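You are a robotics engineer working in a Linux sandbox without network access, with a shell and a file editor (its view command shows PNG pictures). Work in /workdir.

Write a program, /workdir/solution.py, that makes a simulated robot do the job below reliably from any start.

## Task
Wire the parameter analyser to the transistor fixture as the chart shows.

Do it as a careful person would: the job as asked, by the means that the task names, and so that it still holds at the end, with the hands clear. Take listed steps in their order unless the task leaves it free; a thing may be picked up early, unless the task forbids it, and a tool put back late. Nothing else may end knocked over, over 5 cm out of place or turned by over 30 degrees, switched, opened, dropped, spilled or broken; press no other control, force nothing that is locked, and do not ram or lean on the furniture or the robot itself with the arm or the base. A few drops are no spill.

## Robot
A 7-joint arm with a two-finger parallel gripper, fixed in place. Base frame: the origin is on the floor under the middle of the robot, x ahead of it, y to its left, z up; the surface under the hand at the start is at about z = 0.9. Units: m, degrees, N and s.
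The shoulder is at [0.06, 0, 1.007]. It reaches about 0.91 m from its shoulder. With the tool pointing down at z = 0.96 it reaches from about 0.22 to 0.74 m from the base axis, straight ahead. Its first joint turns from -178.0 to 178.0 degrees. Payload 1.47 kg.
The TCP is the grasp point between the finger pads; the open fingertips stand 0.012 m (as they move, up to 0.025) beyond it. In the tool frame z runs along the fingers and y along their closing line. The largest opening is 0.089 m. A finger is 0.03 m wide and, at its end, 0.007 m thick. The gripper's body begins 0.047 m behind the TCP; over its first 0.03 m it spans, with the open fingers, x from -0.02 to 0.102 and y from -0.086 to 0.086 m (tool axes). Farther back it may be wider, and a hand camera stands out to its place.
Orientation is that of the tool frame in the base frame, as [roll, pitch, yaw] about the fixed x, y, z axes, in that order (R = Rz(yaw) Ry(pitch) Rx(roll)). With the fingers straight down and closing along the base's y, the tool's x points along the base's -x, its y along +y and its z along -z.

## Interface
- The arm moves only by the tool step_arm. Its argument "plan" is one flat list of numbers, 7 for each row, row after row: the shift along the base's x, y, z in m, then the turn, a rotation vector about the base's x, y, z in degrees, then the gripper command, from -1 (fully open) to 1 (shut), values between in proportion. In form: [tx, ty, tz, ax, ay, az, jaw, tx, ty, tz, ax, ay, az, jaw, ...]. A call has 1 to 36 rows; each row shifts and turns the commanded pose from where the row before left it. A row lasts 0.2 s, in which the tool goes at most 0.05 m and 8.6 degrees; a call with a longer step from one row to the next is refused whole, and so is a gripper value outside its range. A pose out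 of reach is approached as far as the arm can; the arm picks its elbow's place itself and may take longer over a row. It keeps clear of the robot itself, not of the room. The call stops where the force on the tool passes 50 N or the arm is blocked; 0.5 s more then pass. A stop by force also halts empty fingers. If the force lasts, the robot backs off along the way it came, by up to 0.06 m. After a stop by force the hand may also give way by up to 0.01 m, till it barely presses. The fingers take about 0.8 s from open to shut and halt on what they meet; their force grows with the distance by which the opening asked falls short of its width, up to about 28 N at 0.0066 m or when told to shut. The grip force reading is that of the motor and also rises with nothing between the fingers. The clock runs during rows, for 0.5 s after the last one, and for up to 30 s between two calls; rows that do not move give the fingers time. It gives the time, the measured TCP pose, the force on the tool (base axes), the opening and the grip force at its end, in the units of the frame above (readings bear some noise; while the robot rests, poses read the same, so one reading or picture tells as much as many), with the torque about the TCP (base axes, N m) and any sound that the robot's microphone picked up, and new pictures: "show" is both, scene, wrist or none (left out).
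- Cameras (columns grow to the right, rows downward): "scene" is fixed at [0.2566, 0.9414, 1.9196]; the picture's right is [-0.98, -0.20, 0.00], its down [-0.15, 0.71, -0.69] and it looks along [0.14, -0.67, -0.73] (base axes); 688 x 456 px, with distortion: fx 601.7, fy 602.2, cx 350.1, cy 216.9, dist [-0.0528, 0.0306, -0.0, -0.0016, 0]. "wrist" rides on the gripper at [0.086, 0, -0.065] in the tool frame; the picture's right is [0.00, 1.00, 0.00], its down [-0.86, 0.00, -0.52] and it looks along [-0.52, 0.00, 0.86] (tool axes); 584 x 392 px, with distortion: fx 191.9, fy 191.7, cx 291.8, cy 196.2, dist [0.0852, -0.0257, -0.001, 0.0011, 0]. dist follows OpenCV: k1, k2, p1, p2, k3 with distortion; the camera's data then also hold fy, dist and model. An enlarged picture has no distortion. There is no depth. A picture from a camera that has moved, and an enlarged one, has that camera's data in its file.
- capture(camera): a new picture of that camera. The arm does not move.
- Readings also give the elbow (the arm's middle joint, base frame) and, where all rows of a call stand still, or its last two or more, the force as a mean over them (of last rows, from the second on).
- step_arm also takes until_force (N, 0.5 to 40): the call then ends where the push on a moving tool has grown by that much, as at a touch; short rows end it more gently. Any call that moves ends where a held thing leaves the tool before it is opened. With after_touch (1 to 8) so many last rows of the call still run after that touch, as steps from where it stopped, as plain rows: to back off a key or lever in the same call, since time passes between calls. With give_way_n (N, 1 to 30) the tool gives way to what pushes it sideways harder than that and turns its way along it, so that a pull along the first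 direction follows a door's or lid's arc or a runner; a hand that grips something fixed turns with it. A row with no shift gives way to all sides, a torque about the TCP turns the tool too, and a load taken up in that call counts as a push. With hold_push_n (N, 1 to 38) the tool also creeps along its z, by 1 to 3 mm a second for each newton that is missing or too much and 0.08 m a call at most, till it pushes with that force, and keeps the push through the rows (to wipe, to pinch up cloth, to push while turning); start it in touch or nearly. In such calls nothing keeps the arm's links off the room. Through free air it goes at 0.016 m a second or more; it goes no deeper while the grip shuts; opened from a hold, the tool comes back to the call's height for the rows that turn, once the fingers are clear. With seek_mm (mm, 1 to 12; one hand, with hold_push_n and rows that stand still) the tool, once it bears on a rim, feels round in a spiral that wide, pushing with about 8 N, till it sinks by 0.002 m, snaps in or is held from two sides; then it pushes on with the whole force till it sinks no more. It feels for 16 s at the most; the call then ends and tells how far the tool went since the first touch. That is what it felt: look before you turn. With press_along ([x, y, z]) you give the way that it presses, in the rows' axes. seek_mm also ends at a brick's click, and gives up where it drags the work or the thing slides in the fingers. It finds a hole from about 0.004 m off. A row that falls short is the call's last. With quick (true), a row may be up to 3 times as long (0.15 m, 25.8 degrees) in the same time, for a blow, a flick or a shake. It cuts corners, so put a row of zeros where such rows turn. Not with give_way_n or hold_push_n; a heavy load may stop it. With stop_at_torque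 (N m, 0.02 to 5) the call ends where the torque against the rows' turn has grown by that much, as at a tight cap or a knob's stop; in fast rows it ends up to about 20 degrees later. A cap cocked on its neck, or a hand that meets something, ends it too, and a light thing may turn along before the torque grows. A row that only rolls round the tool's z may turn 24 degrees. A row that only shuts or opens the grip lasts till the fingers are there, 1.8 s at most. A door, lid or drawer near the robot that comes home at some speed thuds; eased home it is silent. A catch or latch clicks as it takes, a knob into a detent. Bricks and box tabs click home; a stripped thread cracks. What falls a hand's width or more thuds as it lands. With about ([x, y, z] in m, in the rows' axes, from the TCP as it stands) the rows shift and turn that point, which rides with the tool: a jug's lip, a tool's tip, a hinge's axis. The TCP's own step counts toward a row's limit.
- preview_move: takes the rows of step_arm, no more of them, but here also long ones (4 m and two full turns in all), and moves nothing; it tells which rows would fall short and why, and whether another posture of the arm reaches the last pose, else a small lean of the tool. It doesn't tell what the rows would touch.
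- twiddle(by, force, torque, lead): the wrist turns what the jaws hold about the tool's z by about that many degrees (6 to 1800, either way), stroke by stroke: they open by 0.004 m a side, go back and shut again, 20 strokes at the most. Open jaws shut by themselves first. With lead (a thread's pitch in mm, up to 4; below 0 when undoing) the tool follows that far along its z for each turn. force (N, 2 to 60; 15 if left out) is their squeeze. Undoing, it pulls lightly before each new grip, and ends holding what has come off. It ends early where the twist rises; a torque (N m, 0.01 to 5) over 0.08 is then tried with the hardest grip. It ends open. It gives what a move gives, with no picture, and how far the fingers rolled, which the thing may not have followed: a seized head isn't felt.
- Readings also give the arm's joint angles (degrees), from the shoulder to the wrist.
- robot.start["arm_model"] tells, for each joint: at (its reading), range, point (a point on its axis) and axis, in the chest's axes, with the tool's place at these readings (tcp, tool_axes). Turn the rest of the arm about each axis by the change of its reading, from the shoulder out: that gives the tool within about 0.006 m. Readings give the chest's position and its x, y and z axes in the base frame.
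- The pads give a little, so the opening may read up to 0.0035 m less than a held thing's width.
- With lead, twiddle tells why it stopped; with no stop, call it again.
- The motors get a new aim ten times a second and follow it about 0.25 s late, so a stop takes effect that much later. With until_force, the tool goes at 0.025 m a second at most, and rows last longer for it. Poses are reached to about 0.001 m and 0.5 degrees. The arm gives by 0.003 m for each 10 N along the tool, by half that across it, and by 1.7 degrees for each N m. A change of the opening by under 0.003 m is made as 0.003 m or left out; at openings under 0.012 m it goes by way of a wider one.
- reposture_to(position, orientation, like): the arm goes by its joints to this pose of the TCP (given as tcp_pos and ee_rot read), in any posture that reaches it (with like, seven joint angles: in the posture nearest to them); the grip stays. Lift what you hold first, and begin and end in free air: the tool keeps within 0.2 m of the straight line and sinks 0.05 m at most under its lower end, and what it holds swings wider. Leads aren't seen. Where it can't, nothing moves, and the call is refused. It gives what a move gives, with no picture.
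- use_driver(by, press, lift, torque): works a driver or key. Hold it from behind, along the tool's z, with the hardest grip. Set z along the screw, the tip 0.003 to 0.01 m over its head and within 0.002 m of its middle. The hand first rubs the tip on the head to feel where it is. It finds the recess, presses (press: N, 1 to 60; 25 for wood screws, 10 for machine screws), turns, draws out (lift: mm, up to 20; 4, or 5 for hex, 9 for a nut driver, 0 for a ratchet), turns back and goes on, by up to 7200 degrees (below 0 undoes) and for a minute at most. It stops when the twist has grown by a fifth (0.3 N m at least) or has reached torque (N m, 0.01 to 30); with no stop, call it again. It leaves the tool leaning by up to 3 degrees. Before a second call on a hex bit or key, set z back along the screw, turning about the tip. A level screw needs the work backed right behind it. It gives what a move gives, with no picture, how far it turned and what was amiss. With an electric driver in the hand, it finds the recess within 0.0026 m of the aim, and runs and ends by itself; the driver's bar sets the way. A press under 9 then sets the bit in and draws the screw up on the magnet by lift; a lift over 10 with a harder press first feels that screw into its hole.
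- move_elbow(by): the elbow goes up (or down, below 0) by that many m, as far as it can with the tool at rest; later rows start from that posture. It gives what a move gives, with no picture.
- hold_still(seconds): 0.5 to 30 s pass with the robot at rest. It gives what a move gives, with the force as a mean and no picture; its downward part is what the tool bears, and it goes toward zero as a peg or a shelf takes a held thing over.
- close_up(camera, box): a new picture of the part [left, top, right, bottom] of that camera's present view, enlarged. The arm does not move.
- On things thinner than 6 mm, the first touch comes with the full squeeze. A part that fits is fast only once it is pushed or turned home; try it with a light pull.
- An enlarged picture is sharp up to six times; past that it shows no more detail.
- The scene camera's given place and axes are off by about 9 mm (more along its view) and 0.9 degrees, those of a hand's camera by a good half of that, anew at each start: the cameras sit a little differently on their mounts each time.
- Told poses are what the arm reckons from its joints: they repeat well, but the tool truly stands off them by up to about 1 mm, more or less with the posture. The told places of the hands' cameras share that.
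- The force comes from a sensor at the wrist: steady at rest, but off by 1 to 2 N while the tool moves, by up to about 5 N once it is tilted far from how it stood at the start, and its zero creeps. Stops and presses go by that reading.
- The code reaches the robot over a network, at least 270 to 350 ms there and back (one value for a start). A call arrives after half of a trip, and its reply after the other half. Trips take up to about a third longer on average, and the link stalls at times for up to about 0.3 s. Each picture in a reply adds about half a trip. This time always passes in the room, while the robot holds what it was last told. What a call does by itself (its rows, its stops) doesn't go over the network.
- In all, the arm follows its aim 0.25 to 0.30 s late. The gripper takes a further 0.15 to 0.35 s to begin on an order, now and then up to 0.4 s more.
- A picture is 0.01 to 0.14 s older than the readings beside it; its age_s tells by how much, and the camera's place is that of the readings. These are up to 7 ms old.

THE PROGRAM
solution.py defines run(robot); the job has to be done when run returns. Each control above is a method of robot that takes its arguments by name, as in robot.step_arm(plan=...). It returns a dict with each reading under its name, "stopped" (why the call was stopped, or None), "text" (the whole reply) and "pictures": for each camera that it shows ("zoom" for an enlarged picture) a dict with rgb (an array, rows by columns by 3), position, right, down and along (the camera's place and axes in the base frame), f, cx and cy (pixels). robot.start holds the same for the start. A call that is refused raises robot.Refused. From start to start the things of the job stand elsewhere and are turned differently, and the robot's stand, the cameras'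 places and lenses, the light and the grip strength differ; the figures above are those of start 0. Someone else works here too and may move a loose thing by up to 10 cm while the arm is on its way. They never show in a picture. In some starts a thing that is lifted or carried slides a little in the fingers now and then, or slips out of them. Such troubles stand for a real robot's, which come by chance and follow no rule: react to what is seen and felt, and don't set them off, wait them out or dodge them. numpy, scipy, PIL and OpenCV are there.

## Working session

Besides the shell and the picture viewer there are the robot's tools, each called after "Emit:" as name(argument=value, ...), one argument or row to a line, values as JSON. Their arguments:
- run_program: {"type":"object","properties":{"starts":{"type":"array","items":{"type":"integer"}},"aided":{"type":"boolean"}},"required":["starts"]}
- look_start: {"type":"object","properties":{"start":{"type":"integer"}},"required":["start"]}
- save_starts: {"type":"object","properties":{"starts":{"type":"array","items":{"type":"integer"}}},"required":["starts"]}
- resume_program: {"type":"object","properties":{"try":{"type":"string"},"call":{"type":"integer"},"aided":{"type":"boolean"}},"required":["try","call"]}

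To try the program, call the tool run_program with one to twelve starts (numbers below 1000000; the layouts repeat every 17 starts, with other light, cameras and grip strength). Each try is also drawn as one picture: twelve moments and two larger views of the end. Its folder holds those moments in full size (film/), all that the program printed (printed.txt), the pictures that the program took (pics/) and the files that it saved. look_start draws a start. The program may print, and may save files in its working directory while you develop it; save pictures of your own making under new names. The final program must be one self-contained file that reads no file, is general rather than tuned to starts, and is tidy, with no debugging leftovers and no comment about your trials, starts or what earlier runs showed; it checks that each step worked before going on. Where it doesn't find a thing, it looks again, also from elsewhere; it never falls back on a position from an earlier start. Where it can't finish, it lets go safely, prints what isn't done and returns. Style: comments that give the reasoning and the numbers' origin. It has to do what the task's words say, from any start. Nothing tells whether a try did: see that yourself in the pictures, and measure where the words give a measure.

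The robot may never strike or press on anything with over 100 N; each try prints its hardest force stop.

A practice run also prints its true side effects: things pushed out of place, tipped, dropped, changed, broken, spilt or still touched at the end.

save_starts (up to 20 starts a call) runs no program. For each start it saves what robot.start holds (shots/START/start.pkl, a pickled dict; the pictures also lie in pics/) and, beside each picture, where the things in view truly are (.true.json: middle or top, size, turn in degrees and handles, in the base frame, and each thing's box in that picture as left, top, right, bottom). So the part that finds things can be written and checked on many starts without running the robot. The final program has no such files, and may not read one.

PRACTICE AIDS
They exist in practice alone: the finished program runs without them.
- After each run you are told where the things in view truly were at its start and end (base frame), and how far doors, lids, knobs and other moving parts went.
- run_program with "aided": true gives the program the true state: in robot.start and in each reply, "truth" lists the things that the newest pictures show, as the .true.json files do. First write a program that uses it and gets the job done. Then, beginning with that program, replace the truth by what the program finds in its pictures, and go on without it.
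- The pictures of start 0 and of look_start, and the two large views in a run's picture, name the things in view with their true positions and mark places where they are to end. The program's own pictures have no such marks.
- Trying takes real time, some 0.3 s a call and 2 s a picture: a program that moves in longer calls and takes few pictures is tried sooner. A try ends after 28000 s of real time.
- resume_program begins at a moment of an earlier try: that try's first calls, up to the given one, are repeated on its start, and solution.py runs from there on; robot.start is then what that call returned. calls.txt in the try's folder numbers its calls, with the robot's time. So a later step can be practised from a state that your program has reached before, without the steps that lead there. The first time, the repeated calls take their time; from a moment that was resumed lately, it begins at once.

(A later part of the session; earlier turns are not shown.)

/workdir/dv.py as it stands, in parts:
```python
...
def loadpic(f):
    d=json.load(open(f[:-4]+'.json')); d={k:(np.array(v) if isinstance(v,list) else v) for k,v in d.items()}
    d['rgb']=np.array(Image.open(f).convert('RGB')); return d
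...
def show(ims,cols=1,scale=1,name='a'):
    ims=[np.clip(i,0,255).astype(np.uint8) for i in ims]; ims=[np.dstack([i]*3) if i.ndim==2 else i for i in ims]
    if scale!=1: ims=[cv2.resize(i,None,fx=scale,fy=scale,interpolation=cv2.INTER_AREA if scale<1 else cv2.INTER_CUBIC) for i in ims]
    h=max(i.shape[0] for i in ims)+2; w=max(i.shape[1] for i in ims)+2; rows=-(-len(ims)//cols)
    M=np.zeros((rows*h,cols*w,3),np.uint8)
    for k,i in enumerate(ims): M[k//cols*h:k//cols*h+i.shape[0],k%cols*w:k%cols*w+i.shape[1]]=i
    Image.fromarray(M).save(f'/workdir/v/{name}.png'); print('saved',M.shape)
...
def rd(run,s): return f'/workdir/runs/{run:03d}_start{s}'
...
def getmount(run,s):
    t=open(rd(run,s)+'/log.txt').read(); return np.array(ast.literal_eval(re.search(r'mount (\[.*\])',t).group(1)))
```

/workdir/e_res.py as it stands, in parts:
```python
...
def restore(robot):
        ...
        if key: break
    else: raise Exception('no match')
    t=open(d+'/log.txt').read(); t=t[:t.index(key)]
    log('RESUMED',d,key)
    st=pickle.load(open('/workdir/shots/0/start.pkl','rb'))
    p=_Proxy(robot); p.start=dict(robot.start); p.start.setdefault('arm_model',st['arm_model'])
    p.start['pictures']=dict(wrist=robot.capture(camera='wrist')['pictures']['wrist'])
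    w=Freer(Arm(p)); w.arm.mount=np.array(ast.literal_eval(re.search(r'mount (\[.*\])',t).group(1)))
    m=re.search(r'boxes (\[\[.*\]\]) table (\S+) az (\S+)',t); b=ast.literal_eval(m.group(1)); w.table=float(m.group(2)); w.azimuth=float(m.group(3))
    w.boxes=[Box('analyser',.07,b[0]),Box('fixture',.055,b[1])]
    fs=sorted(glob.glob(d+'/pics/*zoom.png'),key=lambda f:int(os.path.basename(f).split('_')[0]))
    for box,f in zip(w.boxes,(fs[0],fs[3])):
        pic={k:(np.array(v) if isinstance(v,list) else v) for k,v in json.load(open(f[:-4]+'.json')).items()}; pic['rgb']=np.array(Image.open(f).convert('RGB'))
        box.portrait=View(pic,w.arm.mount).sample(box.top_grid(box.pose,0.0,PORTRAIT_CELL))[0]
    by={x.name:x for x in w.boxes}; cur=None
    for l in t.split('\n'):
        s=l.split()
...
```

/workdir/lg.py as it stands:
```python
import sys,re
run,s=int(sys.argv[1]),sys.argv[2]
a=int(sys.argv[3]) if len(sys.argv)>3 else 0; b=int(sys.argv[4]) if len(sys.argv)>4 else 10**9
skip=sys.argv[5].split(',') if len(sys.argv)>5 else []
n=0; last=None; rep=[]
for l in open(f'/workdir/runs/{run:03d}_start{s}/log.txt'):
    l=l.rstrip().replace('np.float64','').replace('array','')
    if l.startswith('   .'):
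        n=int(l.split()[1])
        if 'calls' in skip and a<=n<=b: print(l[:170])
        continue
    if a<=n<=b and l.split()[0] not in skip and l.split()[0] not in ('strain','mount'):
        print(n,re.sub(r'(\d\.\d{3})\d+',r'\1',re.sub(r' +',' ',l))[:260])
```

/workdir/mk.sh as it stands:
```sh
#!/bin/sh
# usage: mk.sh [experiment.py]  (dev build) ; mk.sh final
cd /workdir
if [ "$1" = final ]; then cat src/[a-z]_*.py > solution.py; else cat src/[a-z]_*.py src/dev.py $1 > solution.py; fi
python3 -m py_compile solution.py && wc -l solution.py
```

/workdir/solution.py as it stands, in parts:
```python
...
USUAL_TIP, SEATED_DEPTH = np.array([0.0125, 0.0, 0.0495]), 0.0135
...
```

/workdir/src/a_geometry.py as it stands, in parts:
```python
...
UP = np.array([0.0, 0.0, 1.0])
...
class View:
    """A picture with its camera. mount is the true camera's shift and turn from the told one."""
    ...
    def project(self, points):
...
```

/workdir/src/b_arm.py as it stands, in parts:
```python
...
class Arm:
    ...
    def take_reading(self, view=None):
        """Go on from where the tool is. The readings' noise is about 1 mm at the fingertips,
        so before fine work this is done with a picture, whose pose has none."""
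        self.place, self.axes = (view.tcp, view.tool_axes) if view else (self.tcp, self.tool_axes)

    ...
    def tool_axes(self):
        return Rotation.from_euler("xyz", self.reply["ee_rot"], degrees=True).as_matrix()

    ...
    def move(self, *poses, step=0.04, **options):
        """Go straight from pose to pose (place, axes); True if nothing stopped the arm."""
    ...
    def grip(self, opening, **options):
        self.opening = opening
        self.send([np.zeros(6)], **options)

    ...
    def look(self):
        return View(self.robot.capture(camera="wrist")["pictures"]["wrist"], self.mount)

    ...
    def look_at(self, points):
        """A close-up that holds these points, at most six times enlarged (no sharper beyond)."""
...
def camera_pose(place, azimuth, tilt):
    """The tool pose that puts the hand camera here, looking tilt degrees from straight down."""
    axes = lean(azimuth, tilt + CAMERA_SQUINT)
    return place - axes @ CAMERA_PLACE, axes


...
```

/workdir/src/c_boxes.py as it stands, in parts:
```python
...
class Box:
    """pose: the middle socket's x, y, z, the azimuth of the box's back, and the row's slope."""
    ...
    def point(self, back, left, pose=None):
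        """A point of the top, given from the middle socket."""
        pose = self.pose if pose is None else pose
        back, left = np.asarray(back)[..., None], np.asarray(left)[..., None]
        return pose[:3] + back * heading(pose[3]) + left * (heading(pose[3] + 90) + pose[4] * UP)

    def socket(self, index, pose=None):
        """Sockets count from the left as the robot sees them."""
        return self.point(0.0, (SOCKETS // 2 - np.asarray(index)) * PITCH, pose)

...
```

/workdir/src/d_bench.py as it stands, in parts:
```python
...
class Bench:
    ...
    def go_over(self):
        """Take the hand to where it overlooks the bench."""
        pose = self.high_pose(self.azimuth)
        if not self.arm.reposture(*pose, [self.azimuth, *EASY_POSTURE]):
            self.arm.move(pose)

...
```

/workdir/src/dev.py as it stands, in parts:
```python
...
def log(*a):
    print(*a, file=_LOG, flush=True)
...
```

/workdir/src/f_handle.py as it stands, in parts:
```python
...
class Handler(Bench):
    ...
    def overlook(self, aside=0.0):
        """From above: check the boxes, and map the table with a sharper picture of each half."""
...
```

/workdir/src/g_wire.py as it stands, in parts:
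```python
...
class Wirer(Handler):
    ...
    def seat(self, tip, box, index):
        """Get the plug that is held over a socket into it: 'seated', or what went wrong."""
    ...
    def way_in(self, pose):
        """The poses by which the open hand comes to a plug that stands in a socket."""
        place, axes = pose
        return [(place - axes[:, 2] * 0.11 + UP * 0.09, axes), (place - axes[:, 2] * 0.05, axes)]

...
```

```bash
cd /workdir && cp -r src bak/src_045pre && cat e_res.py > e_x.py && cat >> e_x.py <<'EOF'
_SPAN=400
_CASES={651.6:([12.98,0,50.459],1,0),771.8:([13.414,0,50.119],1,3),1403.9:([13.297,0,49.723],1,0),1217.8:([13.422,0,50.087],1,0),733.2:([13.039,0,49.122],1,0),1210.3:([12.131,0,49.647],0,6)}
def experiment(w,ends):
    t=w.arm.robot.start['t']; tip,b,i=_CASES[min(_CASES,key=lambda k:abs(k-t))]
    box=w.boxes[b]; w.arm.opening=0.0
    w.arm.take_reading(w.arm.look())
    axes=w.arm.axes
    r=w.seat(np.array(tip)/1000,box,i); log('RESULT',r); print(r)
    if r=='seated':
        w.arm.grip(0.024); w.arm.move(*w.way_in((w.arm.place,axes))[::-1])
        w.go_over(); w.arm.move(camera_pose(box.point(-0.18,0.0)+UP*0.14,box.azimuth,45)); w.arm.look_at([box.socket(i)+d for d in (UP*0.05+w.left*0.05,-UP*0.02-w.left*0.05)])
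        w.overlook()
EOF
./mk.sh e_x.py
```

```text
2003 solution.py
```

Emit:
resume_program(
  try="044_start105",
  call=337,
)

```text
start 105: the program ran to its end; ended at 765 s after 77 calls; force stops 0; side effects: none; picture: runs/045_start105/film.png
truly, at the start (base frame, m): red lead middle [0.386, -0.027, 0.902]; red plug middle [0.376, 0.305, 0.906], turned 2.0 degrees; red plug middle [0.396, -0.359, 0.906], turned -178.0 degrees; orange lead middle [0.571, 0.04, 0.902]; orange plug middle [0.624, 0.366, 0.906], turned -8.0 degrees; orange plug middle [0.507, -0.284, 0.906], turned 170.0 degrees; blue lead middle [0.344, -0.002, 0.902]; blue plug middle [0.345, 0.33, 0.906], turned 0.0 degrees; blue plug middle [0.339, -0.334, 0.906], turned 180.0 degrees; green lead middle [0.46, -0.006, 0.903]; green plug middle [0.46, 0.324, 0.906], turned 0.0 degrees; green plug middle [0.457, -0.332, 0.906], turned -168.0 degrees; yellow lead middle [0.586, -0.061, 0.903]; yellow plug middle [0.587, 0.27, 0.907], turned 4.0 degrees; yellow plug middle [0.581, -0.393, 0.906], turned 179.0 degrees; black lead middle [0.454, -0.121, 0.902]
truly, at the end (base frame, m): red lead middle [0.386, -0.027, 0.902]; red plug middle [0.376, 0.305, 0.906], turned 2.0 degrees; red plug middle [0.396, -0.359, 0.906], turned -178.0 degrees; orange lead middle [0.606, 0.072, 0.931]; orange plug middle [0.541, 0.374, 0.906], turned 117.0 degrees; orange plug middle [0.67, -0.093, 0.968], turned 109.0 degrees; blue lead middle [0.344, -0.002, 0.902]; blue plug middle [0.345, 0.33, 0.906], turned 0.0 degrees; blue plug middle [0.339, -0.334, 0.906], turned 180.0 degrees; green lead middle [0.46, -0.006, 0.903]; green plug middle [0.46, 0.324, 0.906],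 turned 0.0 degrees; green plug middle [0.457, -0.332, 0.906], turned -168.0 degrees; yellow lead middle [0.634, -0.108, 0.959]; yellow plug middle [0.675, 0.092, 0.983], turned 69.0 degrees; yellow plug middle [0.669, -0.283, 0.968], turned 109.0 degrees; black lead middle [0.454, -0.121, 0.902]
seated
```

```bash
cd /workdir; python3 lg.py 45 105 0 100 none | cut -c1-260; ls runs/045_start105/pics
```

```text
0 RESUMED /workdir/runs/044_start105 step 651.6 [0.650, -0.101, 1.016] F
0 boxes [[0.675, 0.129, 0.970, -0.045, -0.001], [0.670, -0.207, 0.955, -0.780, -9.762e-05]] table 0.899 az 0.289
0 [{4: 'yellow', 6: 'white'}, {5: 'yellow', 4: 'white'}]
5 touch -0.3
25 push stuck 2.8:1(1) 4.2:4(2) 6.1:3(1) 7.9:6(2) 8.6:8(1) 9.3:10(2) 10.1:12(2) 11.2:13(1) 12.0:16(4) R 12.6:14(2) 12.7:17(1) 12.5:19(2) 12.5:23(4)
41 push stuck 10.1:4(2) 10.2:7(3) 10.2:8(1) 10.2:12(2) 10.3:14(3) R 10.7:13(1) 10.5:16(2) 10.5:19(1)
45 touch 1.9
48 swept None
64 push seated 2.8:2(2) 4.4:4(2) 6.8:3(2) 7.7:5(1) 8.7:8(2) 9.3:9(1) 10.0:12(1) 11.5:12(0) 13.8:12(2)
65 pressed 0.1 [-1. -2.4 0.7]
66 depth 13.7
66 RESULT seated
385_wrist.json
385_wrist.png
386_wrist.json
386_wrist.png
390_wrist.json
390_wrist.png
393_wrist.json
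393_wrist.png
414_wrist.json
414_wrist.png
432_wrist.json
432_wrist.png
438_wrist.json
438_wrist.png
454_wrist.json
454_wrist.png
459_zoom.json
459_zoom.png
462_wrist.json
462_wrist.png
463_zoom.json
463_zoom.png
464_zoom.json
464_zoom.png
```

```bash
cd /workdir && python3 lg.py 45 105 60 72 calls | cut -c1-260; grep -n " 65 step" runs/045_start105/log.txt | cut -c1-600
```

```text
   . 60 step 740.5 [0.6503, -0.1001, 0.9933] F [-3.5, -0.5, 11.2] w 0.0127 q [13, 6, -28, 118, 51, 30, 107]
   . 61 step 741.6 [0.6506, -0.1, 0.9918] F [-2.8, -1.4, 11.3] w 0.0127 q [14, 6, -28, 118, 51, 30, 108]
   . 62 step 742.7 [0.6508, -0.0999, 0.9895] F [-1.4, -0.4, 12.1] w 0.0127 q [13, 7, -28, 118, 51, 30, 107]  heard: snap
   . 63 step 743.8 [0.6505, -0.0999, 0.9894] F [-1.3, -1.7, 6.5] w 0.0127 q [13, 6, -27, 118, 52, 30, 107]
   . 64 step 744.9 [0.6505, -0.0998, 0.9894] F [0.4, -2.5, 3.7] w 0.0127 q [14, 6, -27, 118, 52, 29, 107]
64 push seated 2.8:2(2) 4.4:4(2) 6.8:3(2) 7.7:5(1) 8.7:8(2) 9.3:9(1) 10.0:12(1) 11.5:12(0) 13.8:12(2)
   . 65 step 747.2 [0.6507, -0.0997, 0.9893] F [-1.0, -2.4, 0.7] w 0.0132 q [13, 6, -27, 118, 52, 29, 107] stopped in row 7: the force on the tool changed by as much a
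65 pressed 0.1 [-1. -2.4 0.7]
   . 66 capture wrist
66 depth 13.7
66 RESULT seated
   . 67 step 749.2 [0.65, -0.0982, 0.9886] F [-2.5, -1.6, -0.3] w 0.0239 q [14, 6, -27, 118, 51, 29, 108]
   . 68 step 751.3 [0.5826, -0.1219, 1.1624] F [-2.2, -1.5, -0.3] w 0.0239 q [9, -12, -27, 111, 23, 50, 132]
   . 69 repo 754.9 [0.3801, 0.0015, 1.2591] F [-2.1, -1.8, 0.0] w 0.0239 q [0, -45, 0, 117, 0, 77, 0]
   . 70 step 757.8 [0.5331, -0.2053, 0.9958] F [-4.7, -3.1, -0.4] w 0.0239 q [60, -52, -92, 155, -14, -34, -47]
   . 71 close_up wrist
   . 72 repo 761.6 [0.3802, 0.002, 1.2597] F [-2.2, -1.6, 0.3] w 0.0239 q [0, -45, 0, 117, 0, 77, 0]
75:   . 65 step 747.2 [0.6507, -0.0997, 0.9893] F [-1.0, -2.4, 0.7] w 0.0132 q [13, 6, -27, 118, 52, 29, 107] stopped in row 7: the force on the tool changed by as much a 
```

View /workdir/runs/045_start105/pics/459_zoom.png

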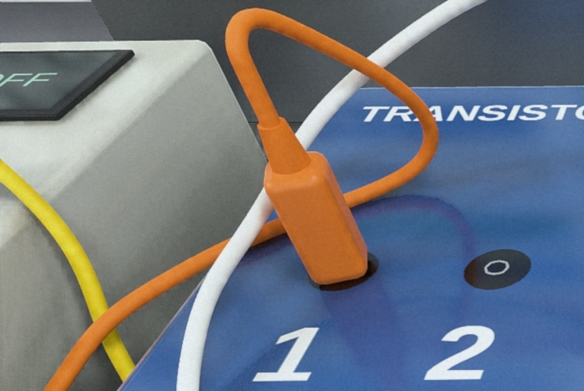

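Emit:
resume_program(
  try="044_start107",
  call=399,
)

```text
start 107: the program ran to its end; ended at 1060 s after 219 calls; force stops 0; side effects: iv blue lead b is still touched; iv yellow lead is still touched; picture: runs/046_start107/film.png
truly, at the start (base frame, m): red lead middle [0.329, 0.01, 0.903]; red plug middle [0.327, 0.339, 0.906], turned 3.0 degrees; red plug middle [0.323, -0.317, 0.906], turned 179.0 degrees; orange lead middle [0.384, 0.127, 0.903]; orange plug middle [0.318, 0.452, 0.906], turned 11.0 degrees; orange plug middle [0.445, -0.198, 0.906], turned -168.0 degrees; blue lead middle [0.335, 0.111, 0.903]; blue plug middle [0.386, 0.438, 0.906], turned -8.0 degrees; blue plug middle [0.292, -0.218, 0.906], turned 172.0 degrees; green lead middle [0.423, -0.053, 0.902]; green plug middle [0.424, 0.279, 0.906], turned -1.0 degrees; green plug middle [0.422, -0.385, 0.906], turned 180.0 degrees; yellow lead middle [0.522, -0.043, 0.904]; yellow plug middle [0.525, 0.287, 0.906], turned -11.0 degrees; yellow plug middle [0.535, -0.375, 0.906], turned -179.0 degrees; black lead middle [0.384, 0.103, 0.903]
truly, at the end (base frame, m): red lead middle [0.568, 0.089, 0.963]; red plug middle [0.625, 0.294, 0.983], turned 65.0 degrees; red plug middle [0.621, -0.127, 0.968], turned 119.0 degrees; orange lead middle [0.384, 0.127, 0.903]; orange plug middle [0.318, 0.452, 0.906], turned 11.0 degrees; orange plug middle [0.445, -0.198, 0.906], turned -168.0 degrees; blue lead middle [0.563, 0.022, 0.966]; blue plug middle [0.625, 0.218, 0.984], turned 65.0 degrees; blue plug middle [0.617, -0.169, 0.982], turned 113.0 degrees; green lead middle [0.423, -0.053, 0.902]; green plug middle [0.424, 0.279, 0.906], turned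 -1.0 degrees; green plug middle [0.422, -0.385, 0.906], turned 180.0 degrees; yellow lead middle [0.583, -0.066, 0.962]; yellow plug middle [0.625, 0.142, 0.983], turned 64.0 degrees; yellow plug middle [0.627, -0.241, 0.968], turned 120.0 degrees; black lead middle [0.384, 0.103, 0.903]
missed
```

Emit:
resume_program(
  try="044_start130",
  call=719,
)

```text
start 130: the program ran to its end; ended at 1673 s after 196 calls; force stops 0; side effects: none; picture: runs/047_start130/film.png
truly, at the start (base frame, m): red lead middle [0.374, 0.103, 0.902]; red plug middle [0.386, 0.435, 0.906], turned -2.0 degrees; red plug middle [0.363, -0.229, 0.906], turned 178.0 degrees; orange lead middle [0.499, -0.031, 0.902]; orange plug middle [0.494, 0.298, 0.906], turned -7.0 degrees; orange plug middle [0.503, -0.363, 0.906], turned -179.0 degrees; blue lead middle [0.332, 0.026, 0.902]; blue plug middle [0.329, 0.358, 0.906], turned 0.0 degrees; blue plug middle [0.332, -0.306, 0.906], turned -180.0 degrees; green lead middle [0.489, 0.059, 0.904]; green plug middle [0.477, 0.387, 0.906], turned 0.0 degrees; green plug middle [0.477, -0.269, 0.906], turned 180.0 degrees; yellow lead middle [0.631, -0.056, 0.902]; yellow plug middle [0.597, 0.274, 0.906], turned 6.0 degrees; yellow plug middle [0.668, -0.386, 0.906], turned -174.0 degrees; black lead middle [0.481, 0.111, 0.904]
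truly, at the end (base frame, m): red lead middle [0.374, 0.103, 0.902]; red plug middle [0.386, 0.435, 0.906], turned -2.0 degrees; red plug middle [0.363, -0.229, 0.906], turned 178.0 degrees; orange lead middle [0.568, 0.054, 0.932]; orange plug middle [0.5, 0.325, 0.906], turned 149.0 degrees; orange plug middle [0.676, -0.03, 0.968], turned 108.0 degrees; blue lead middle [0.629, 0.017, 0.963]; blue plug middle [0.683, 0.214, 0.983], turned 67.0 degrees; blue plug middle [0.676, -0.144, 0.968], turned 125.0 degrees; green lead middle [0.638, 0.019, 0.97]; green plug middle [0.686, 0.176, 0.983], turned 73.0 degrees; green plug middle [0.677, -0.068, 0.968], turned 111.0 degrees; yellow lead middle [0.631, -0.034, 0.96]; yellow plug middle [0.689, 0.138, 0.983], turned 68.0 degrees; yellow plug middle [0.676, -0.22, 0.968], turned 112.0 degrees; black lead middle [0.624, -0.079, 0.966]
seated
```

```bash
cd /workdir; python3 lg.py 46 107 0 400 none | cut -c1-260; echo; python3 lg.py 47 130 0 400 none | cut -c1-260; ls runs/046_start107/pics runs/047_start130/pics | grep zoom.png
```

```text
0 RESUMED /workdir/runs/044_start107 step 771.8 [0.604, -0.173, 1.017] F
0 boxes [[0.624, 0.180, 0.971, -0.047, -0.001], [0.625, -0.164, 0.956, 3.314, 0.000]] table 0.900 az 1.414
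0 [{4: 'yellow', 6: 'white', 0: 'red', 2: 'blue'}, {5: 'yellow', 4: 'white', 2: 'red'}]
5 touch -0.6
22 push stuck 4.2:3(2) 5.8:4(3) 7.5:5(1) 8.3:8(1) 9.3:12(3) 9.8:13(2) R 11.0:13(3) 11.0:15(2) 11.4:18(3) 11.8:21(2)
37 push stuck 10.2:4(4) 10.3:9(4) 10.4:11(3) 10.4:16(4) R 11.0:17(4) 10.9:19(2) 11.1:23(3)
41 touch 1.7
44 swept None
53 push missed 0.3:4(2) 0.5:9(4)
62 push missed 0.5:4(2) 0.7:9(4)
71 push missed 1.1:4(3) 1.2:9(5)
80 push missed 0.5:6(3) 0.6:9(1)
89 push missed 0.4:5(2) 0.5:8(1)
98 push missed 0.4:3(1) 0.5:9(3)
115 push stuck 3.9:3(2) 4.6:5(2) 6.6:6(2) 8.3:8(2) 8.5:10(2) 8.7:16(4) R 10.7:12(3) 10.8:15(2) 11.0:18(2) 12.2:22(4)
130 push stuck 10.2:7(4) 10.4:8(2) 10.3:12(3) 10.4:17(5) R 10.9:17(5) 10.9:20(3) 11.3:24(4)
134 touch 1.3
137 swept None
146 push missed 0.2:4(2) 0.4:9(4)
155 push missed 0.2:4(2) 0.2:9(3)
164 push missed 0.2:4(3) 0.4:9(3)
173 push missed 0.2:4(2) 0.4:10(5)
182 push missed 0.1:5(2) 0.2:8(2)
191 push missed 0.3:6(3) 0.3:9(2)
200 push missed 0.2:6(4) 0.2:9(3)
209 push missed 0.2:4(2) 0.2:9(3)
218 push missed 0.2:4(2) 0.5:10(4)
218 RESULT missed

0 RESUMED /workdir/runs/044_start130 step 1403.9 [0.657, -0.038, 1.016] F
0 boxes [[0.685, 0.175, 0.970, 4.811, -0.001], [0.677, -0.145, 0.956, -1.041, 0.000]] table 0.900 az 0.618
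0 [{2: 'blue', 4: 'yellow', 6: 'white', 5: 'black', 3: 'green'}, {3: 'blue', 5: 'yellow', 4: 'white', 6: 'black', 1: 'green'}]
5 touch -0.8
24 push stuck 3.4:2(1) 4.0:3(1) 4.9:5(1) 7.4:5(1) 7.9:8(3) 8.9:10(1) 9.3:11(1) 9.9:13(0) 10.3:16(2) R 11.4:15(4) 11.5:17(3) 11.8:19(1)
41 push stuck 9.4:2(1) 9.5:6(3) 9.6:8(4) 9.8:11(2) 9.8:14(3) R 10.2:13(2) 10.1:16(1) 10.2:18(2) 10.3:22(4)
45 touch 2.2
48 swept stopped in row 6: the force on the tool changed by as much as was asked; the commanded pose now lies on the row's line, as far along as the tool got
59 push missed 0.4:2(1) 0.5:6(2) 0.5:8(2) 0.6:10(2)
69 push missed 0.4:2(1) 0.4:6(2) 0.4:8(3)
90 push seated 0.8:2(2) 1.2:6(3) 6.2:2(1) 7.8:4(2) 8.3:6(2) 8.7:8(1) 9.2:9(1) 10.1:12(2) 10.7:14(2) R 12.0:11(2) 12.0:15(1) 12.0:18(1) 12.1:20(2) 13.0:21(1)
91 pressed -0.1 [ 3.1 0. -0.2]
92 depth 13.1
93 plucked snappop [-0.1 0.6 -0.9]
97 touch 0.2
100 swept stopped in row 16: the force on the tool changed by as much as was asked; the commanded pose now lies on the row's line, as far along as the tool got
110 push missed 1.0:2(1) 1.2:6(1) 1.3:8(2)
120 push missed 0.8:2(1) 1.1:6(3) 1.0:9(1)
130 push missed 0.8:3(1) 0.8:5(2) 0.8:9(2)
140 push missed 1.0:3(1) 0.9:6(2) 1.1:9(1)
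151 push missed 1.1:2(1) 1.1:5(1) 1.1:8(2) 1.2:11(2)
162 push missed 1.0:3(1) 1.0:6(2) 1.1:7(1) 1.1:11(1)
179 push seated 2.2:3(2) 5.2:2(2) 6.5:3(2) 8.6:5(2) 9.1:6(1) 9.8:9(2) 10.2:10(1) 11.3:13(3) 12.7:13(1) 14.8:15(2)
180 pressed 0.1 [ 2.8 -0.1 -0.9]
181 depth 14.7
181 RESULT seated
191 measured fixture [ 0.676 -0.145 0.956 -0.342 0.000] 0.850
971_zoom.png
976_zoom.png
979_zoom.png
980_zoom.png
```

```bash
cd /workdir && cat t43.py; ls runs/046_start107/pics runs/046_start107/film | tr '\n' ' '; python3 lg.py 46 107 36 54 calls | cut -c1-170; python3 lg.py 46 107 130 140 calls | cut -c1-170
```

```text
from dv import *
def picat(run,s,n):
    fs=[f for f in allpics(run,s) if not os.path.basename(f).startswith('000')]; k=0; last=None
    for l in open(rd(run,s)+'/log.txt'):
        if l.startswith('   .'):
            if int(l.split()[1])>n: break
            if (' capture ' in l or ' close_up ' in l or l.rstrip().endswith('[pic]')) and k<len(fs): last=fs[k]; k+=1
    return last
if __name__=='__main__':
    run=int(sys.argv[1]); L=[]
    for x in sys.argv[2:]:
        s,n=map(int,x.rstrip('f').split('@')); f=picat(run,s,n); a=loadpic(f)['rgb']
        if 'wrist' in f and not x.endswith('f'): a=cv2.resize(a[146:266,202:382],(584,392),interpolation=cv2.INTER_CUBIC)
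        a=np.ascontiguousarray(a); cv2.putText(a,x,(2,16),0,0.6,(255,0,255),2); L.append(a)
    show(L,3,0.7)
runs/046_start107/film: 00_0s.png 01_41s.png 02_85s.png 03_128s.png 04_183s.png 05_261s.png 06_364s.png 07_500s.png 08_691s.png 09_809s.png 10_945s.png 11_1060s.png  runs/046_start107/pics: 451_wrist.json 451_wrist.png 452_wrist.json 452_wrist.png 456_wrist.json 456_wrist.png 459_wrist.json 459_wrist.png 476_wrist.json 476_wrist.png 493_wrist.json 493_wrist.png 499_wrist.json 499_wrist.png 509_wrist.json 509_wrist.png 518_wrist.json 518_wrist.png 527_wrist.json 527_wrist.png 536_wrist.json 536_wrist.png 546_wrist.json 546_wrist.png 555_wrist.json 555_wrist.png 572_wrist.json 572_wrist.png 589_wrist.json 589_wrist.png 595_wrist.json 595_wrist.png 604_wrist.json 604_wrist.png 613_wrist.json 613_wrist.png 623_wrist.json 623_wrist.png 632_wrist.json 632_wrist.png 641_wrist.json 641_wrist.png 650_wrist.json 650_wrist.png 659_wrist.json 659_wrist.png 669_wrist.json 669_wrist.png    . 36 step 822.0 [0.6025, -0.1747, 0.9912] F [4.1, -1.1, 6.5] w 0.0129 q [74, -22, -93, 123, 15, 26, 119]
   . 37 step 823.1 [0.6027, -0.1748, 0.9913] F [3.4, -1.2, 3.7] w 0.0129 q [74, -22, -93, 123, 15, 26, 119]
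37 push stuck 10.2:4(4) 10.3:9(4) 10.4:11(3) 10.4:16(4) R 11.0:17(4) 10.9:19(2) 11.1:23(3)
   . 38 step 825.4 [0.6009, -0.1734, 1.0165] F [0.2, 0.2, -0.3] w 0.0133 q [69, -20, -89, 121, 15, 31, 121]
   . 39 step 827.4 [0.6228, -0.1723, 1.0109] F [-0.1, 0.4, -0.1] w 0.0133 q [81, -21, -99, 117, 14, 30, 122]
   . 40 step 829.5 [0.6223, -0.1733, 1.0039] F [0.0, 0.2, 0.3] w 0.0133 q [82, -21, -100, 118, 14, 29, 122] stopped in row 6: the force on the tool changed by as much a
   . 41 capture wrist
41 touch 1.7
   . 42 step 833.5 [0.6226, -0.1723, 1.0643] F [0.2, 0.2, -0.5] w 0.0133 q [75, -17, -93, 111, 16, 38, 123]
   . 43 step 835.8 [0.6282, -0.1715, 1.0151] F [0.2, 0.5, -0.1] w 0.0133 q [83, -21, -100, 116, 14, 30, 122]
   . 44 step 843.1 [0.5973, -0.1743, 1.0058] F [0.1, 0.3, -0.2] w 0.0133 q [69, -20, -89, 122, 17, 29, 118]
44 swept None
   . 45 step 844.3 [0.5974, -0.1739, 1.0095] F [0.3, 0.1, -0.4] w 0.0133 q [68, -20, -88, 122, 17, 30, 118]
   . 46 step 845.4 [0.6057, -0.1733, 1.01] F [0.0, 0.1, 0.0] w 0.0133 q [73, -20, -92, 121, 17, 30, 119]
   . 47 capture wrist
   . 48 step 847.0 [0.6044, -0.1748, 1.0095] F [0.1, 0.1, -0.1] w 0.0133 q [73, -20, -92, 120, 17, 31, 119]
   . 49 step 848.7 [0.6049, -0.1748, 1.0038] F [-0.1, 0.4, 0.7] w 0.0133 q [74, -20, -94, 120, 16, 30, 119] stopped in row 4: the force on the tool changed by as much a
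   . 50 step 849.9 [0.6049, -0.1747, 1.0037] F [-1.3, 0.9, 3.9] w 0.0133 q [74, -20, -93, 121, 17, 30, 118]
   . 51 step 851.0 [0.605, -0.1751, 1.0035] F [-3.5, 1.0, 9.2] w 0.0133 q [73, -20, -93, 121, 17, 29, 118]
   . 52 step 852.1 [0.6047, -0.1749, 1.0035] F [2.0, 0.5, 3.4] w 0.0133 q [73, -20, -92, 121, 17, 29, 118]
   . 53 step 853.2 [0.6039, -0.1745, 1.0038] F [-0.3, -0.2, 3.0] w 0.0133 q [73, -20, -92, 121, 17, 29, 118]
53 push missed 0.3:4(2) 0.5:9(4)
   . 54 step 854.5 [0.6037, -0.1739, 1.0103] F [0.1, 0.2, -0.2] w 0.0133 q [72, -19, -91, 121, 17, 30, 119]
   . 130 step 949.9 [0.6039, -0.1738, 0.9913] F [2.8, -0.7, 4.5] w 0.0133 q [75, -19, -95, 123, 21, 27, 115]
130 push stuck 10.2:7(4) 10.4:8(2) 10.3:12(3) 10.4:17(5) R 10.9:17(5) 10.9:20(3) 11.3:24(4)
   . 131 step 952.1 [0.6019, -0.1728, 1.0162] F [0.0, 0.2, -0.4] w 0.0133 q [70, -16, -90, 120, 22, 32, 116]
   . 132 step 953.2 [0.6228, -0.1725, 1.0111] F [-0.1, 0.3, -0.1] w 0.0133 q [82, -18, -101, 117, 19, 31, 118]
   . 133 step 955.4 [0.6223, -0.1731, 1.0033] F [0.1, 0.7, 1.1] w 0.0133 q [83, -19, -102, 118, 19, 30, 118] stopped in row 7: the force on the tool changed by as much a
   . 134 capture wrist
134 touch 1.3
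   . 135 step 959.4 [0.6224, -0.1729, 1.0636] F [-0.1, 0.2, -0.3] w 0.0133 q [76, -14, -95, 112, 21, 39, 120]
   . 136 step 962.3 [0.5748, -0.1752, 1.0152] F [0.2, 0.3, -0.1] w 0.0133 q [53, -16, -76, 125, 24, 33, 113]
   . 137 step 966.6 [0.6235, -0.1791, 1.0055] F [-0.1, 0.9, -0.6] w 0.0133 q [85, -18, -105, 116, 21, 31, 116]
137 swept None
   . 138 step 967.7 [0.6233, -0.1794, 1.0092] F [0.2, 0.8, -0.3] w 0.0133 q [85, -17, -104, 116, 21, 32, 116]
   . 139 step 969.0 [0.6052, -0.1732, 1.0091] F [0.0, 0.3, -0.2] w 0.0133 q [74, -14, -95, 120, 27, 32, 112]
   . 140 capture wrist
```

View /workdir/runs/046_start107/film.png

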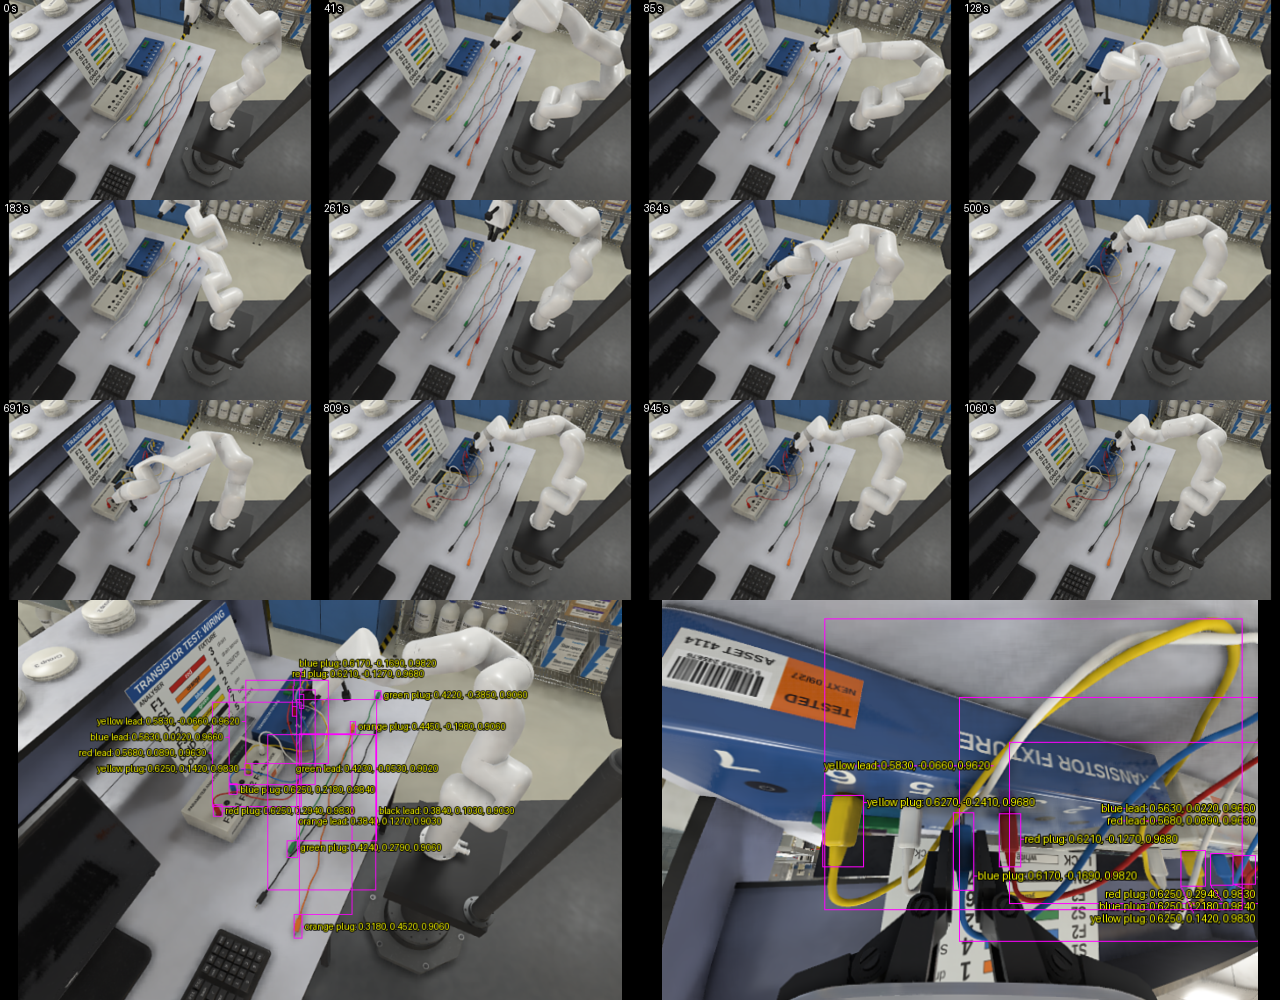

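```bash
cd /workdir && python3 - <<'EOF'
import cv2,numpy as np
L=[]
for n in (451,459,476,493,499,555,572,595,669):
    a=cv2.imread(f'runs/046_start107/pics/{n}_wrist.png')[130:280,190:400]
    a=cv2.resize(a,None,fx=2.4,fy=2.4,interpolation=cv2.INTER_CUBIC); cv2.putText(a,str(n),(2,16),0,0.6,(255,0,255),2); L.append(a)
cv2.imwrite('v/a.png',np.vstack([np.hstack(L[i:i+3]) for i in (0,3,6)]))
EOF
```

```text
(no output)
```

View /workdir/v/a.png

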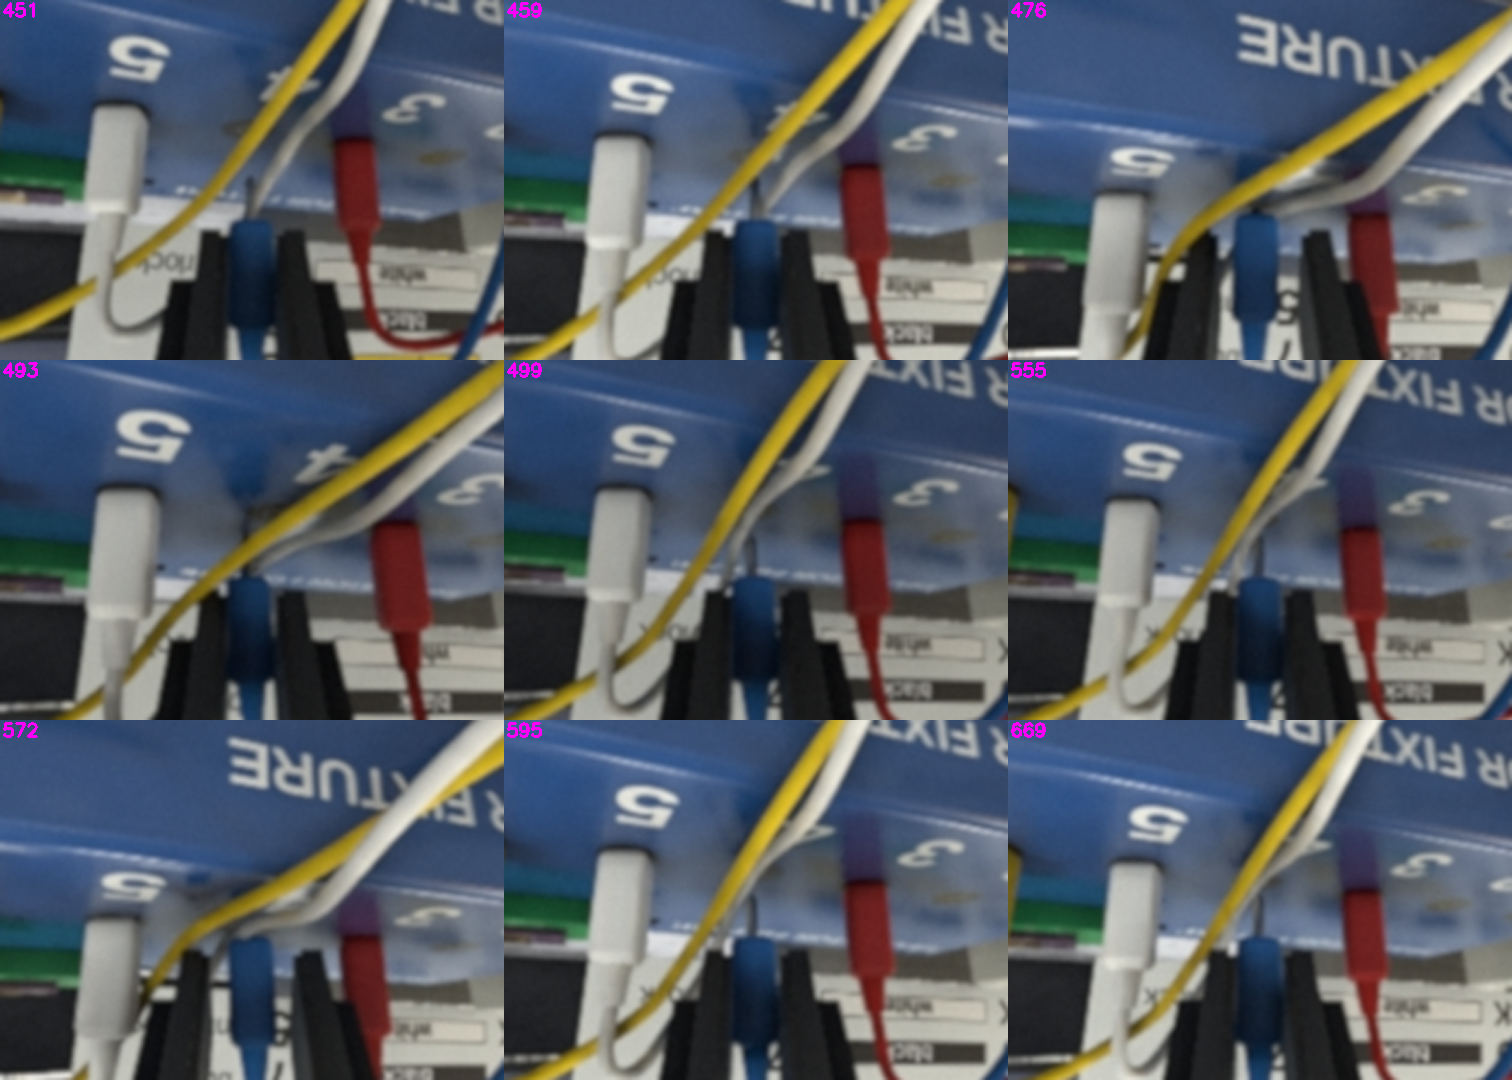

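```bash
cd /workdir && cat dv.py | head -50; sed -n 1,60p src/c_boxes.py; python3 lg.py 46 107 140 220 calls | grep -E "stopped|push" | cut -c1-130; python3 lg.py 46 107 216 220 calls | cut -c1-130
```

```text
import json, glob, os, sys, pickle, numpy as np, cv2
from PIL import Image
src=''.join(open(f).read() for f in sorted(glob.glob('/workdir/src/[a-z]_*.py')))
def log(*a): pass
exec(compile(src,'sol','exec'))
np.set_printoptions(precision=4, suppress=True, linewidth=200)
def rundir(run): return glob.glob(f'/workdir/runs/{int(run):03d}_*')[0]
def loadpic(f):
    d=json.load(open(f[:-4]+'.json')); d={k:(np.array(v) if isinstance(v,list) else v) for k,v in d.items()}
    d['rgb']=np.array(Image.open(f).convert('RGB')); return d
def pics(run,pat='*'): return sorted(glob.glob(rundir(run)+f'/pics/{pat}.png'),key=lambda f:int(os.path.basename(f).split('_')[0]))
def pic(run,n): return loadpic([f for f in pics(run,f'{n:03d}_*') if 'scene' not in f or n>0][0])
def show(ims,cols=1,scale=1,name='a'):
    ims=[np.clip(i,0,255).astype(np.uint8) for i in ims]; ims=[np.dstack([i]*3) if i.ndim==2 else i for i in ims]
    if scale!=1: ims=[cv2.resize(i,None,fx=scale,fy=scale,interpolation=cv2.INTER_AREA if scale<1 else cv2.INTER_CUBIC) for i in ims]
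    h=max(i.shape[0] for i in ims)+2; w=max(i.shape[1] for i in ims)+2; rows=-(-len(ims)//cols)
    M=np.zeros((rows*h,cols*w,3),np.uint8)
    for k,i in enumerate(ims): M[k//cols*h:k//cols*h+i.shape[0],k%cols*w:k%cols*w+i.shape[1]]=i
    Image.fromarray(M).save(f'/workdir/v/{name}.png'); print('saved',M.shape)
import re,ast
def survey012(s):
    d=glob.glob(f'/workdir/runs/012_start{s}')[0]; t=open(d+'/printed.txt').read()
    mount=np.array(ast.literal_eval(re.search(r'mount (\[.*\])',t).group(1))); b=ast.literal_eval(re.search(r'boxes (\[\[.*\]\])',t).group(1))
    boxes=[Box('analyser',.07,b[0]),Box('fixture',.055,b[1])]
    fs=sorted(glob.glob(d+'/pics/*.png'))
    return mount,boxes,[View(loadpic(f),mount) for f in fs[2:]]
def truth(s):
    out={}
    for cam in ('scene','wrist'):
        for t in json.load(open(f'/workdir/shots/{s}/pics/000_{cam}.true.json'))['things']:
            if 'plug' in t['name']: out[(t['name'].split()[0],tuple(t['centre']))]=(t['name'].split()[0],np.array(t['centre']),t['yaw']+90)
    return list(out.values())
def rd(run,s): return f'/workdir/runs/{run:03d}_start{s}'
def allpics(run,s): return sorted(glob.glob(rd(run,s)+'/pics/*.png'),key=lambda f:(int(os.path.basename(f).split('_')[0]),f))
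def index(run,s):
    "per-plug sections of log.txt: (title, lines, picture files)"
    fs=[f for f in allpics(run,s) if not os.path.basename(f).startswith('000')]
    calls=[l.split() for l in open(rd(run,s)+'/calls.txt')]; T={int(c[0]):float(c[1]) for c in calls if c and c[0].isdigit()}
    secs=[['survey',[],[]]]; k=0
    for l in open(rd(run,s)+'/log.txt'):
        if l.startswith('====='): secs.append([l.strip()[6:],[],[]])
        secs[-1][1].append(l.rstrip().replace('np.float64','').replace('array',''))
        if l.startswith('   .') and (' capture ' in l or ' close_up ' in l or l.rstrip().endswith('[pic]')) and k<len(fs): secs[-1][2].append(fs[k]); k+=1
    return secs
def getmount(run,s):
    t=open(rd(run,s)+'/log.txt').read(); return np.array(ast.literal_eval(re.search(r'mount (\[.*\])',t).group(1)))
# ---------------------------------------------------------------- the two boxes

# Sizes of the apparatus, measured from pictures: seven sockets in a row on each box's top.
SOCKETS = 7
PITCH = 0.038
SOCKET_RADIUS = 0.0083
BOX_HALF_WIDTH, BOX_FRONT, BOX_BACK = 0.148, 0.049, 0.098
ANALYSER_HEIGHT, FIXTURE_HEIGHT = 0.070, 0.055
PORTRAIT_CELL = 0.0005


class Box:
    """pose: the middle socket's x, y, z, the azimuth of the box's back, and the row's slope."""

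    def __init__(self, name, height, pose):
        self.name, self.height, self.pose = name, height, np.array(pose, float)
        # A picture of its top and its place as first found, and the colour in each of its sockets.
        self.portrait = self.home = None
        self.plugged = {}

    @property
    def centre(self):
        return self.pose[:3]

    @property
    def azimuth(self):
        return self.pose[3]

    def point(self, back, left, pose=None):
        """A point of the top, given from the middle socket."""
        pose = self.pose if pose is None else pose
        back, left = np.asarray(back)[..., None], np.asarray(left)[..., None]
        return pose[:3] + back * heading(pose[3]) + left * (heading(pose[3] + 90) + pose[4] * UP)

    def socket(self, index, pose=None):
        """Sockets count from the left as the robot sees them."""
        return self.point(0.0, (SOCKETS // 2 - np.asarray(index)) * PITCH, pose)

    def local(self, points):
        """Back, left and height over the top."""
        axes = np.column_stack([heading(self.azimuth), heading(self.azimuth + 90), UP])
        return (points - self.centre) @ axes

    def outside(self, points):
        """Level distance from the box's outline, below 0 within it."""
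        local = self.local(points)
        along = np.maximum(local[..., 0] - BOX_BACK, -BOX_FRONT - local[..., 0])
        across = np.abs(local[..., 1]) - BOX_HALF_WIDTH
        return np.where((along > 0) & (across > 0), np.hypot(along, across), np.maximum(along, across))

    def corners(self):
        return self.point(np.array([-BOX_FRONT, -BOX_FRONT, BOX_BACK, BOX_BACK]),
                          np.array([1, -1, -1, 1]) * BOX_HALF_WIDTH)

    def grey(self, colours):
        """The lettering is black on the analyser and white on the fixture; coloured leads fade from this."""
        return colours.max(-1) if self.name == "analyser" else colours.min(-1)

    def top_grid(self, pose, margin, cell):
        """The top without its rounded edge, in whole cells of all the sizes in use, plus a margin."""
   . 142 step 972.4 [0.6055, -0.1746, 1.0033] F [-0.1, 0.6, 0.6] w 0.0133 q [76, -15, -97, 120, 26, 31, 112] stopped in row 5: the
146 push missed 0.2:4(2) 0.4:9(4)
   . 151 step 982.7 [0.6082, -0.1726, 1.0034] F [0.0, 0.7, 0.7] w 0.0133 q [78, -15, -98, 120, 26, 31, 113] stopped in row 4: the 
155 push missed 0.2:4(2) 0.2:9(3)
   . 160 step 993.1 [0.6025, -0.1754, 1.0032] F [0.0, 0.3, 0.4] w 0.0133 q [74, -15, -95, 121, 27, 32, 111] stopped in row 4: the 
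164 push missed 0.2:4(3) 0.4:9(3)
   . 169 step 1003.4 [0.6052, -0.172, 1.0034] F [0.0, 0.5, 0.7] w 0.0133 q [76, -14, -96, 120, 27, 31, 112] stopped in row 5: the 
173 push missed 0.2:4(2) 0.4:10(5)
   . 178 step 1013.7 [0.6068, -0.1768, 1.0033] F [-0.1, 0.4, 0.6] w 0.0129 q [77, -15, -98, 120, 26, 32, 112] stopped in row 5: th
182 push missed 0.1:5(2) 0.2:8(2)
   . 187 step 1023.9 [0.6113, -0.1716, 1.0033] F [-0.3, 0.2, 0.6] w 0.0129 q [79, -15, -99, 120, 26, 30, 113] stopped in row 4: th
191 push missed 0.3:6(3) 0.3:9(2)
   . 196 step 1034.4 [0.5992, -0.1771, 1.0034] F [0.0, 0.0, 0.5] w 0.0129 q [73, -14, -94, 121, 28, 32, 110] stopped in row 4: the
200 push missed 0.2:6(4) 0.2:9(3)
   . 205 step 1044.9 [0.6126, -0.1712, 1.0033] F [-0.4, 0.1, 0.9] w 0.0129 q [80, -15, -100, 119, 26, 31, 113] stopped in row 4: t
209 push missed 0.2:4(2) 0.2:9(3)
   . 214 step 1055.3 [0.5966, -0.178, 1.0033] F [-0.3, 0.5, 0.8] w 0.0129 q [71, -13, -93, 121, 29, 32, 110] stopped in row 4: the
218 push missed 0.2:4(2) 0.5:10(4)
   . 216 step 1057.6 [0.5963, -0.1784, 1.003] F [-3.0, 2.6, 9.5] w 0.0129 q [71, -14, -93, 121, 29, 32, 108]
   . 217 step 1058.7 [0.5962, -0.1781, 1.003] F [1.7, 0.8, 2.9] w 0.0129 q [70, -14, -92, 122, 29, 32, 108]
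   . 218 step 1059.8 [0.5959, -0.1779, 1.0032] F [0.8, -0.4, 1.9] w 0.0129 q [70, -13, -92, 122, 29, 32, 109]
218 push missed 0.2:4(2) 0.5:10(4)
218 RESULT missed
```

```bash
cd /workdir && cat > t51.py <<'EOF'
from dv import *
run,s=46,107
mount=getmount(run,s); fx=Box('fixture',.055,[0.625,-0.164,0.956,3.314,0.0])
t=open(rd(run,s)+'/log.txt').read(); b=ast.literal_eval(re.search(r'boxes (\[\[.*\]\]) table',t).group(1)); fx.pose=np.array(b[1])
L=[]
for n in (459,499,555,595,632,669):
    v=View(loadpic(rd(run,s)+f'/pics/{n}_wrist.png'),mount); k=6
    a=cv2.resize(v.rgb[160:245,240:350],None,fx=k,fy=k,interpolation=cv2.INTER_CUBIC)
    def mark(p,c):
        u=(v.project(p)-[240,160]+0.5)*k; cv2.circle(a,(int(u[0]),int(u[1])),3,c,-1)
    for i in range(7): mark(fx.socket(i),(255,0,255))
    tip=v.tcp+v.tool_axes@USUAL_TIP
    mark(tip,(0,255,0)); mark(tip+UP*0.0142,(0,255,255))
    cv2.putText(a,str(n),(2,16),0,0.6,(255,0,255),2); L.append(a)
show(L,3,0.8)
EOF
python3 t51.py
```

```text
saved (820, 1590, 3)
```

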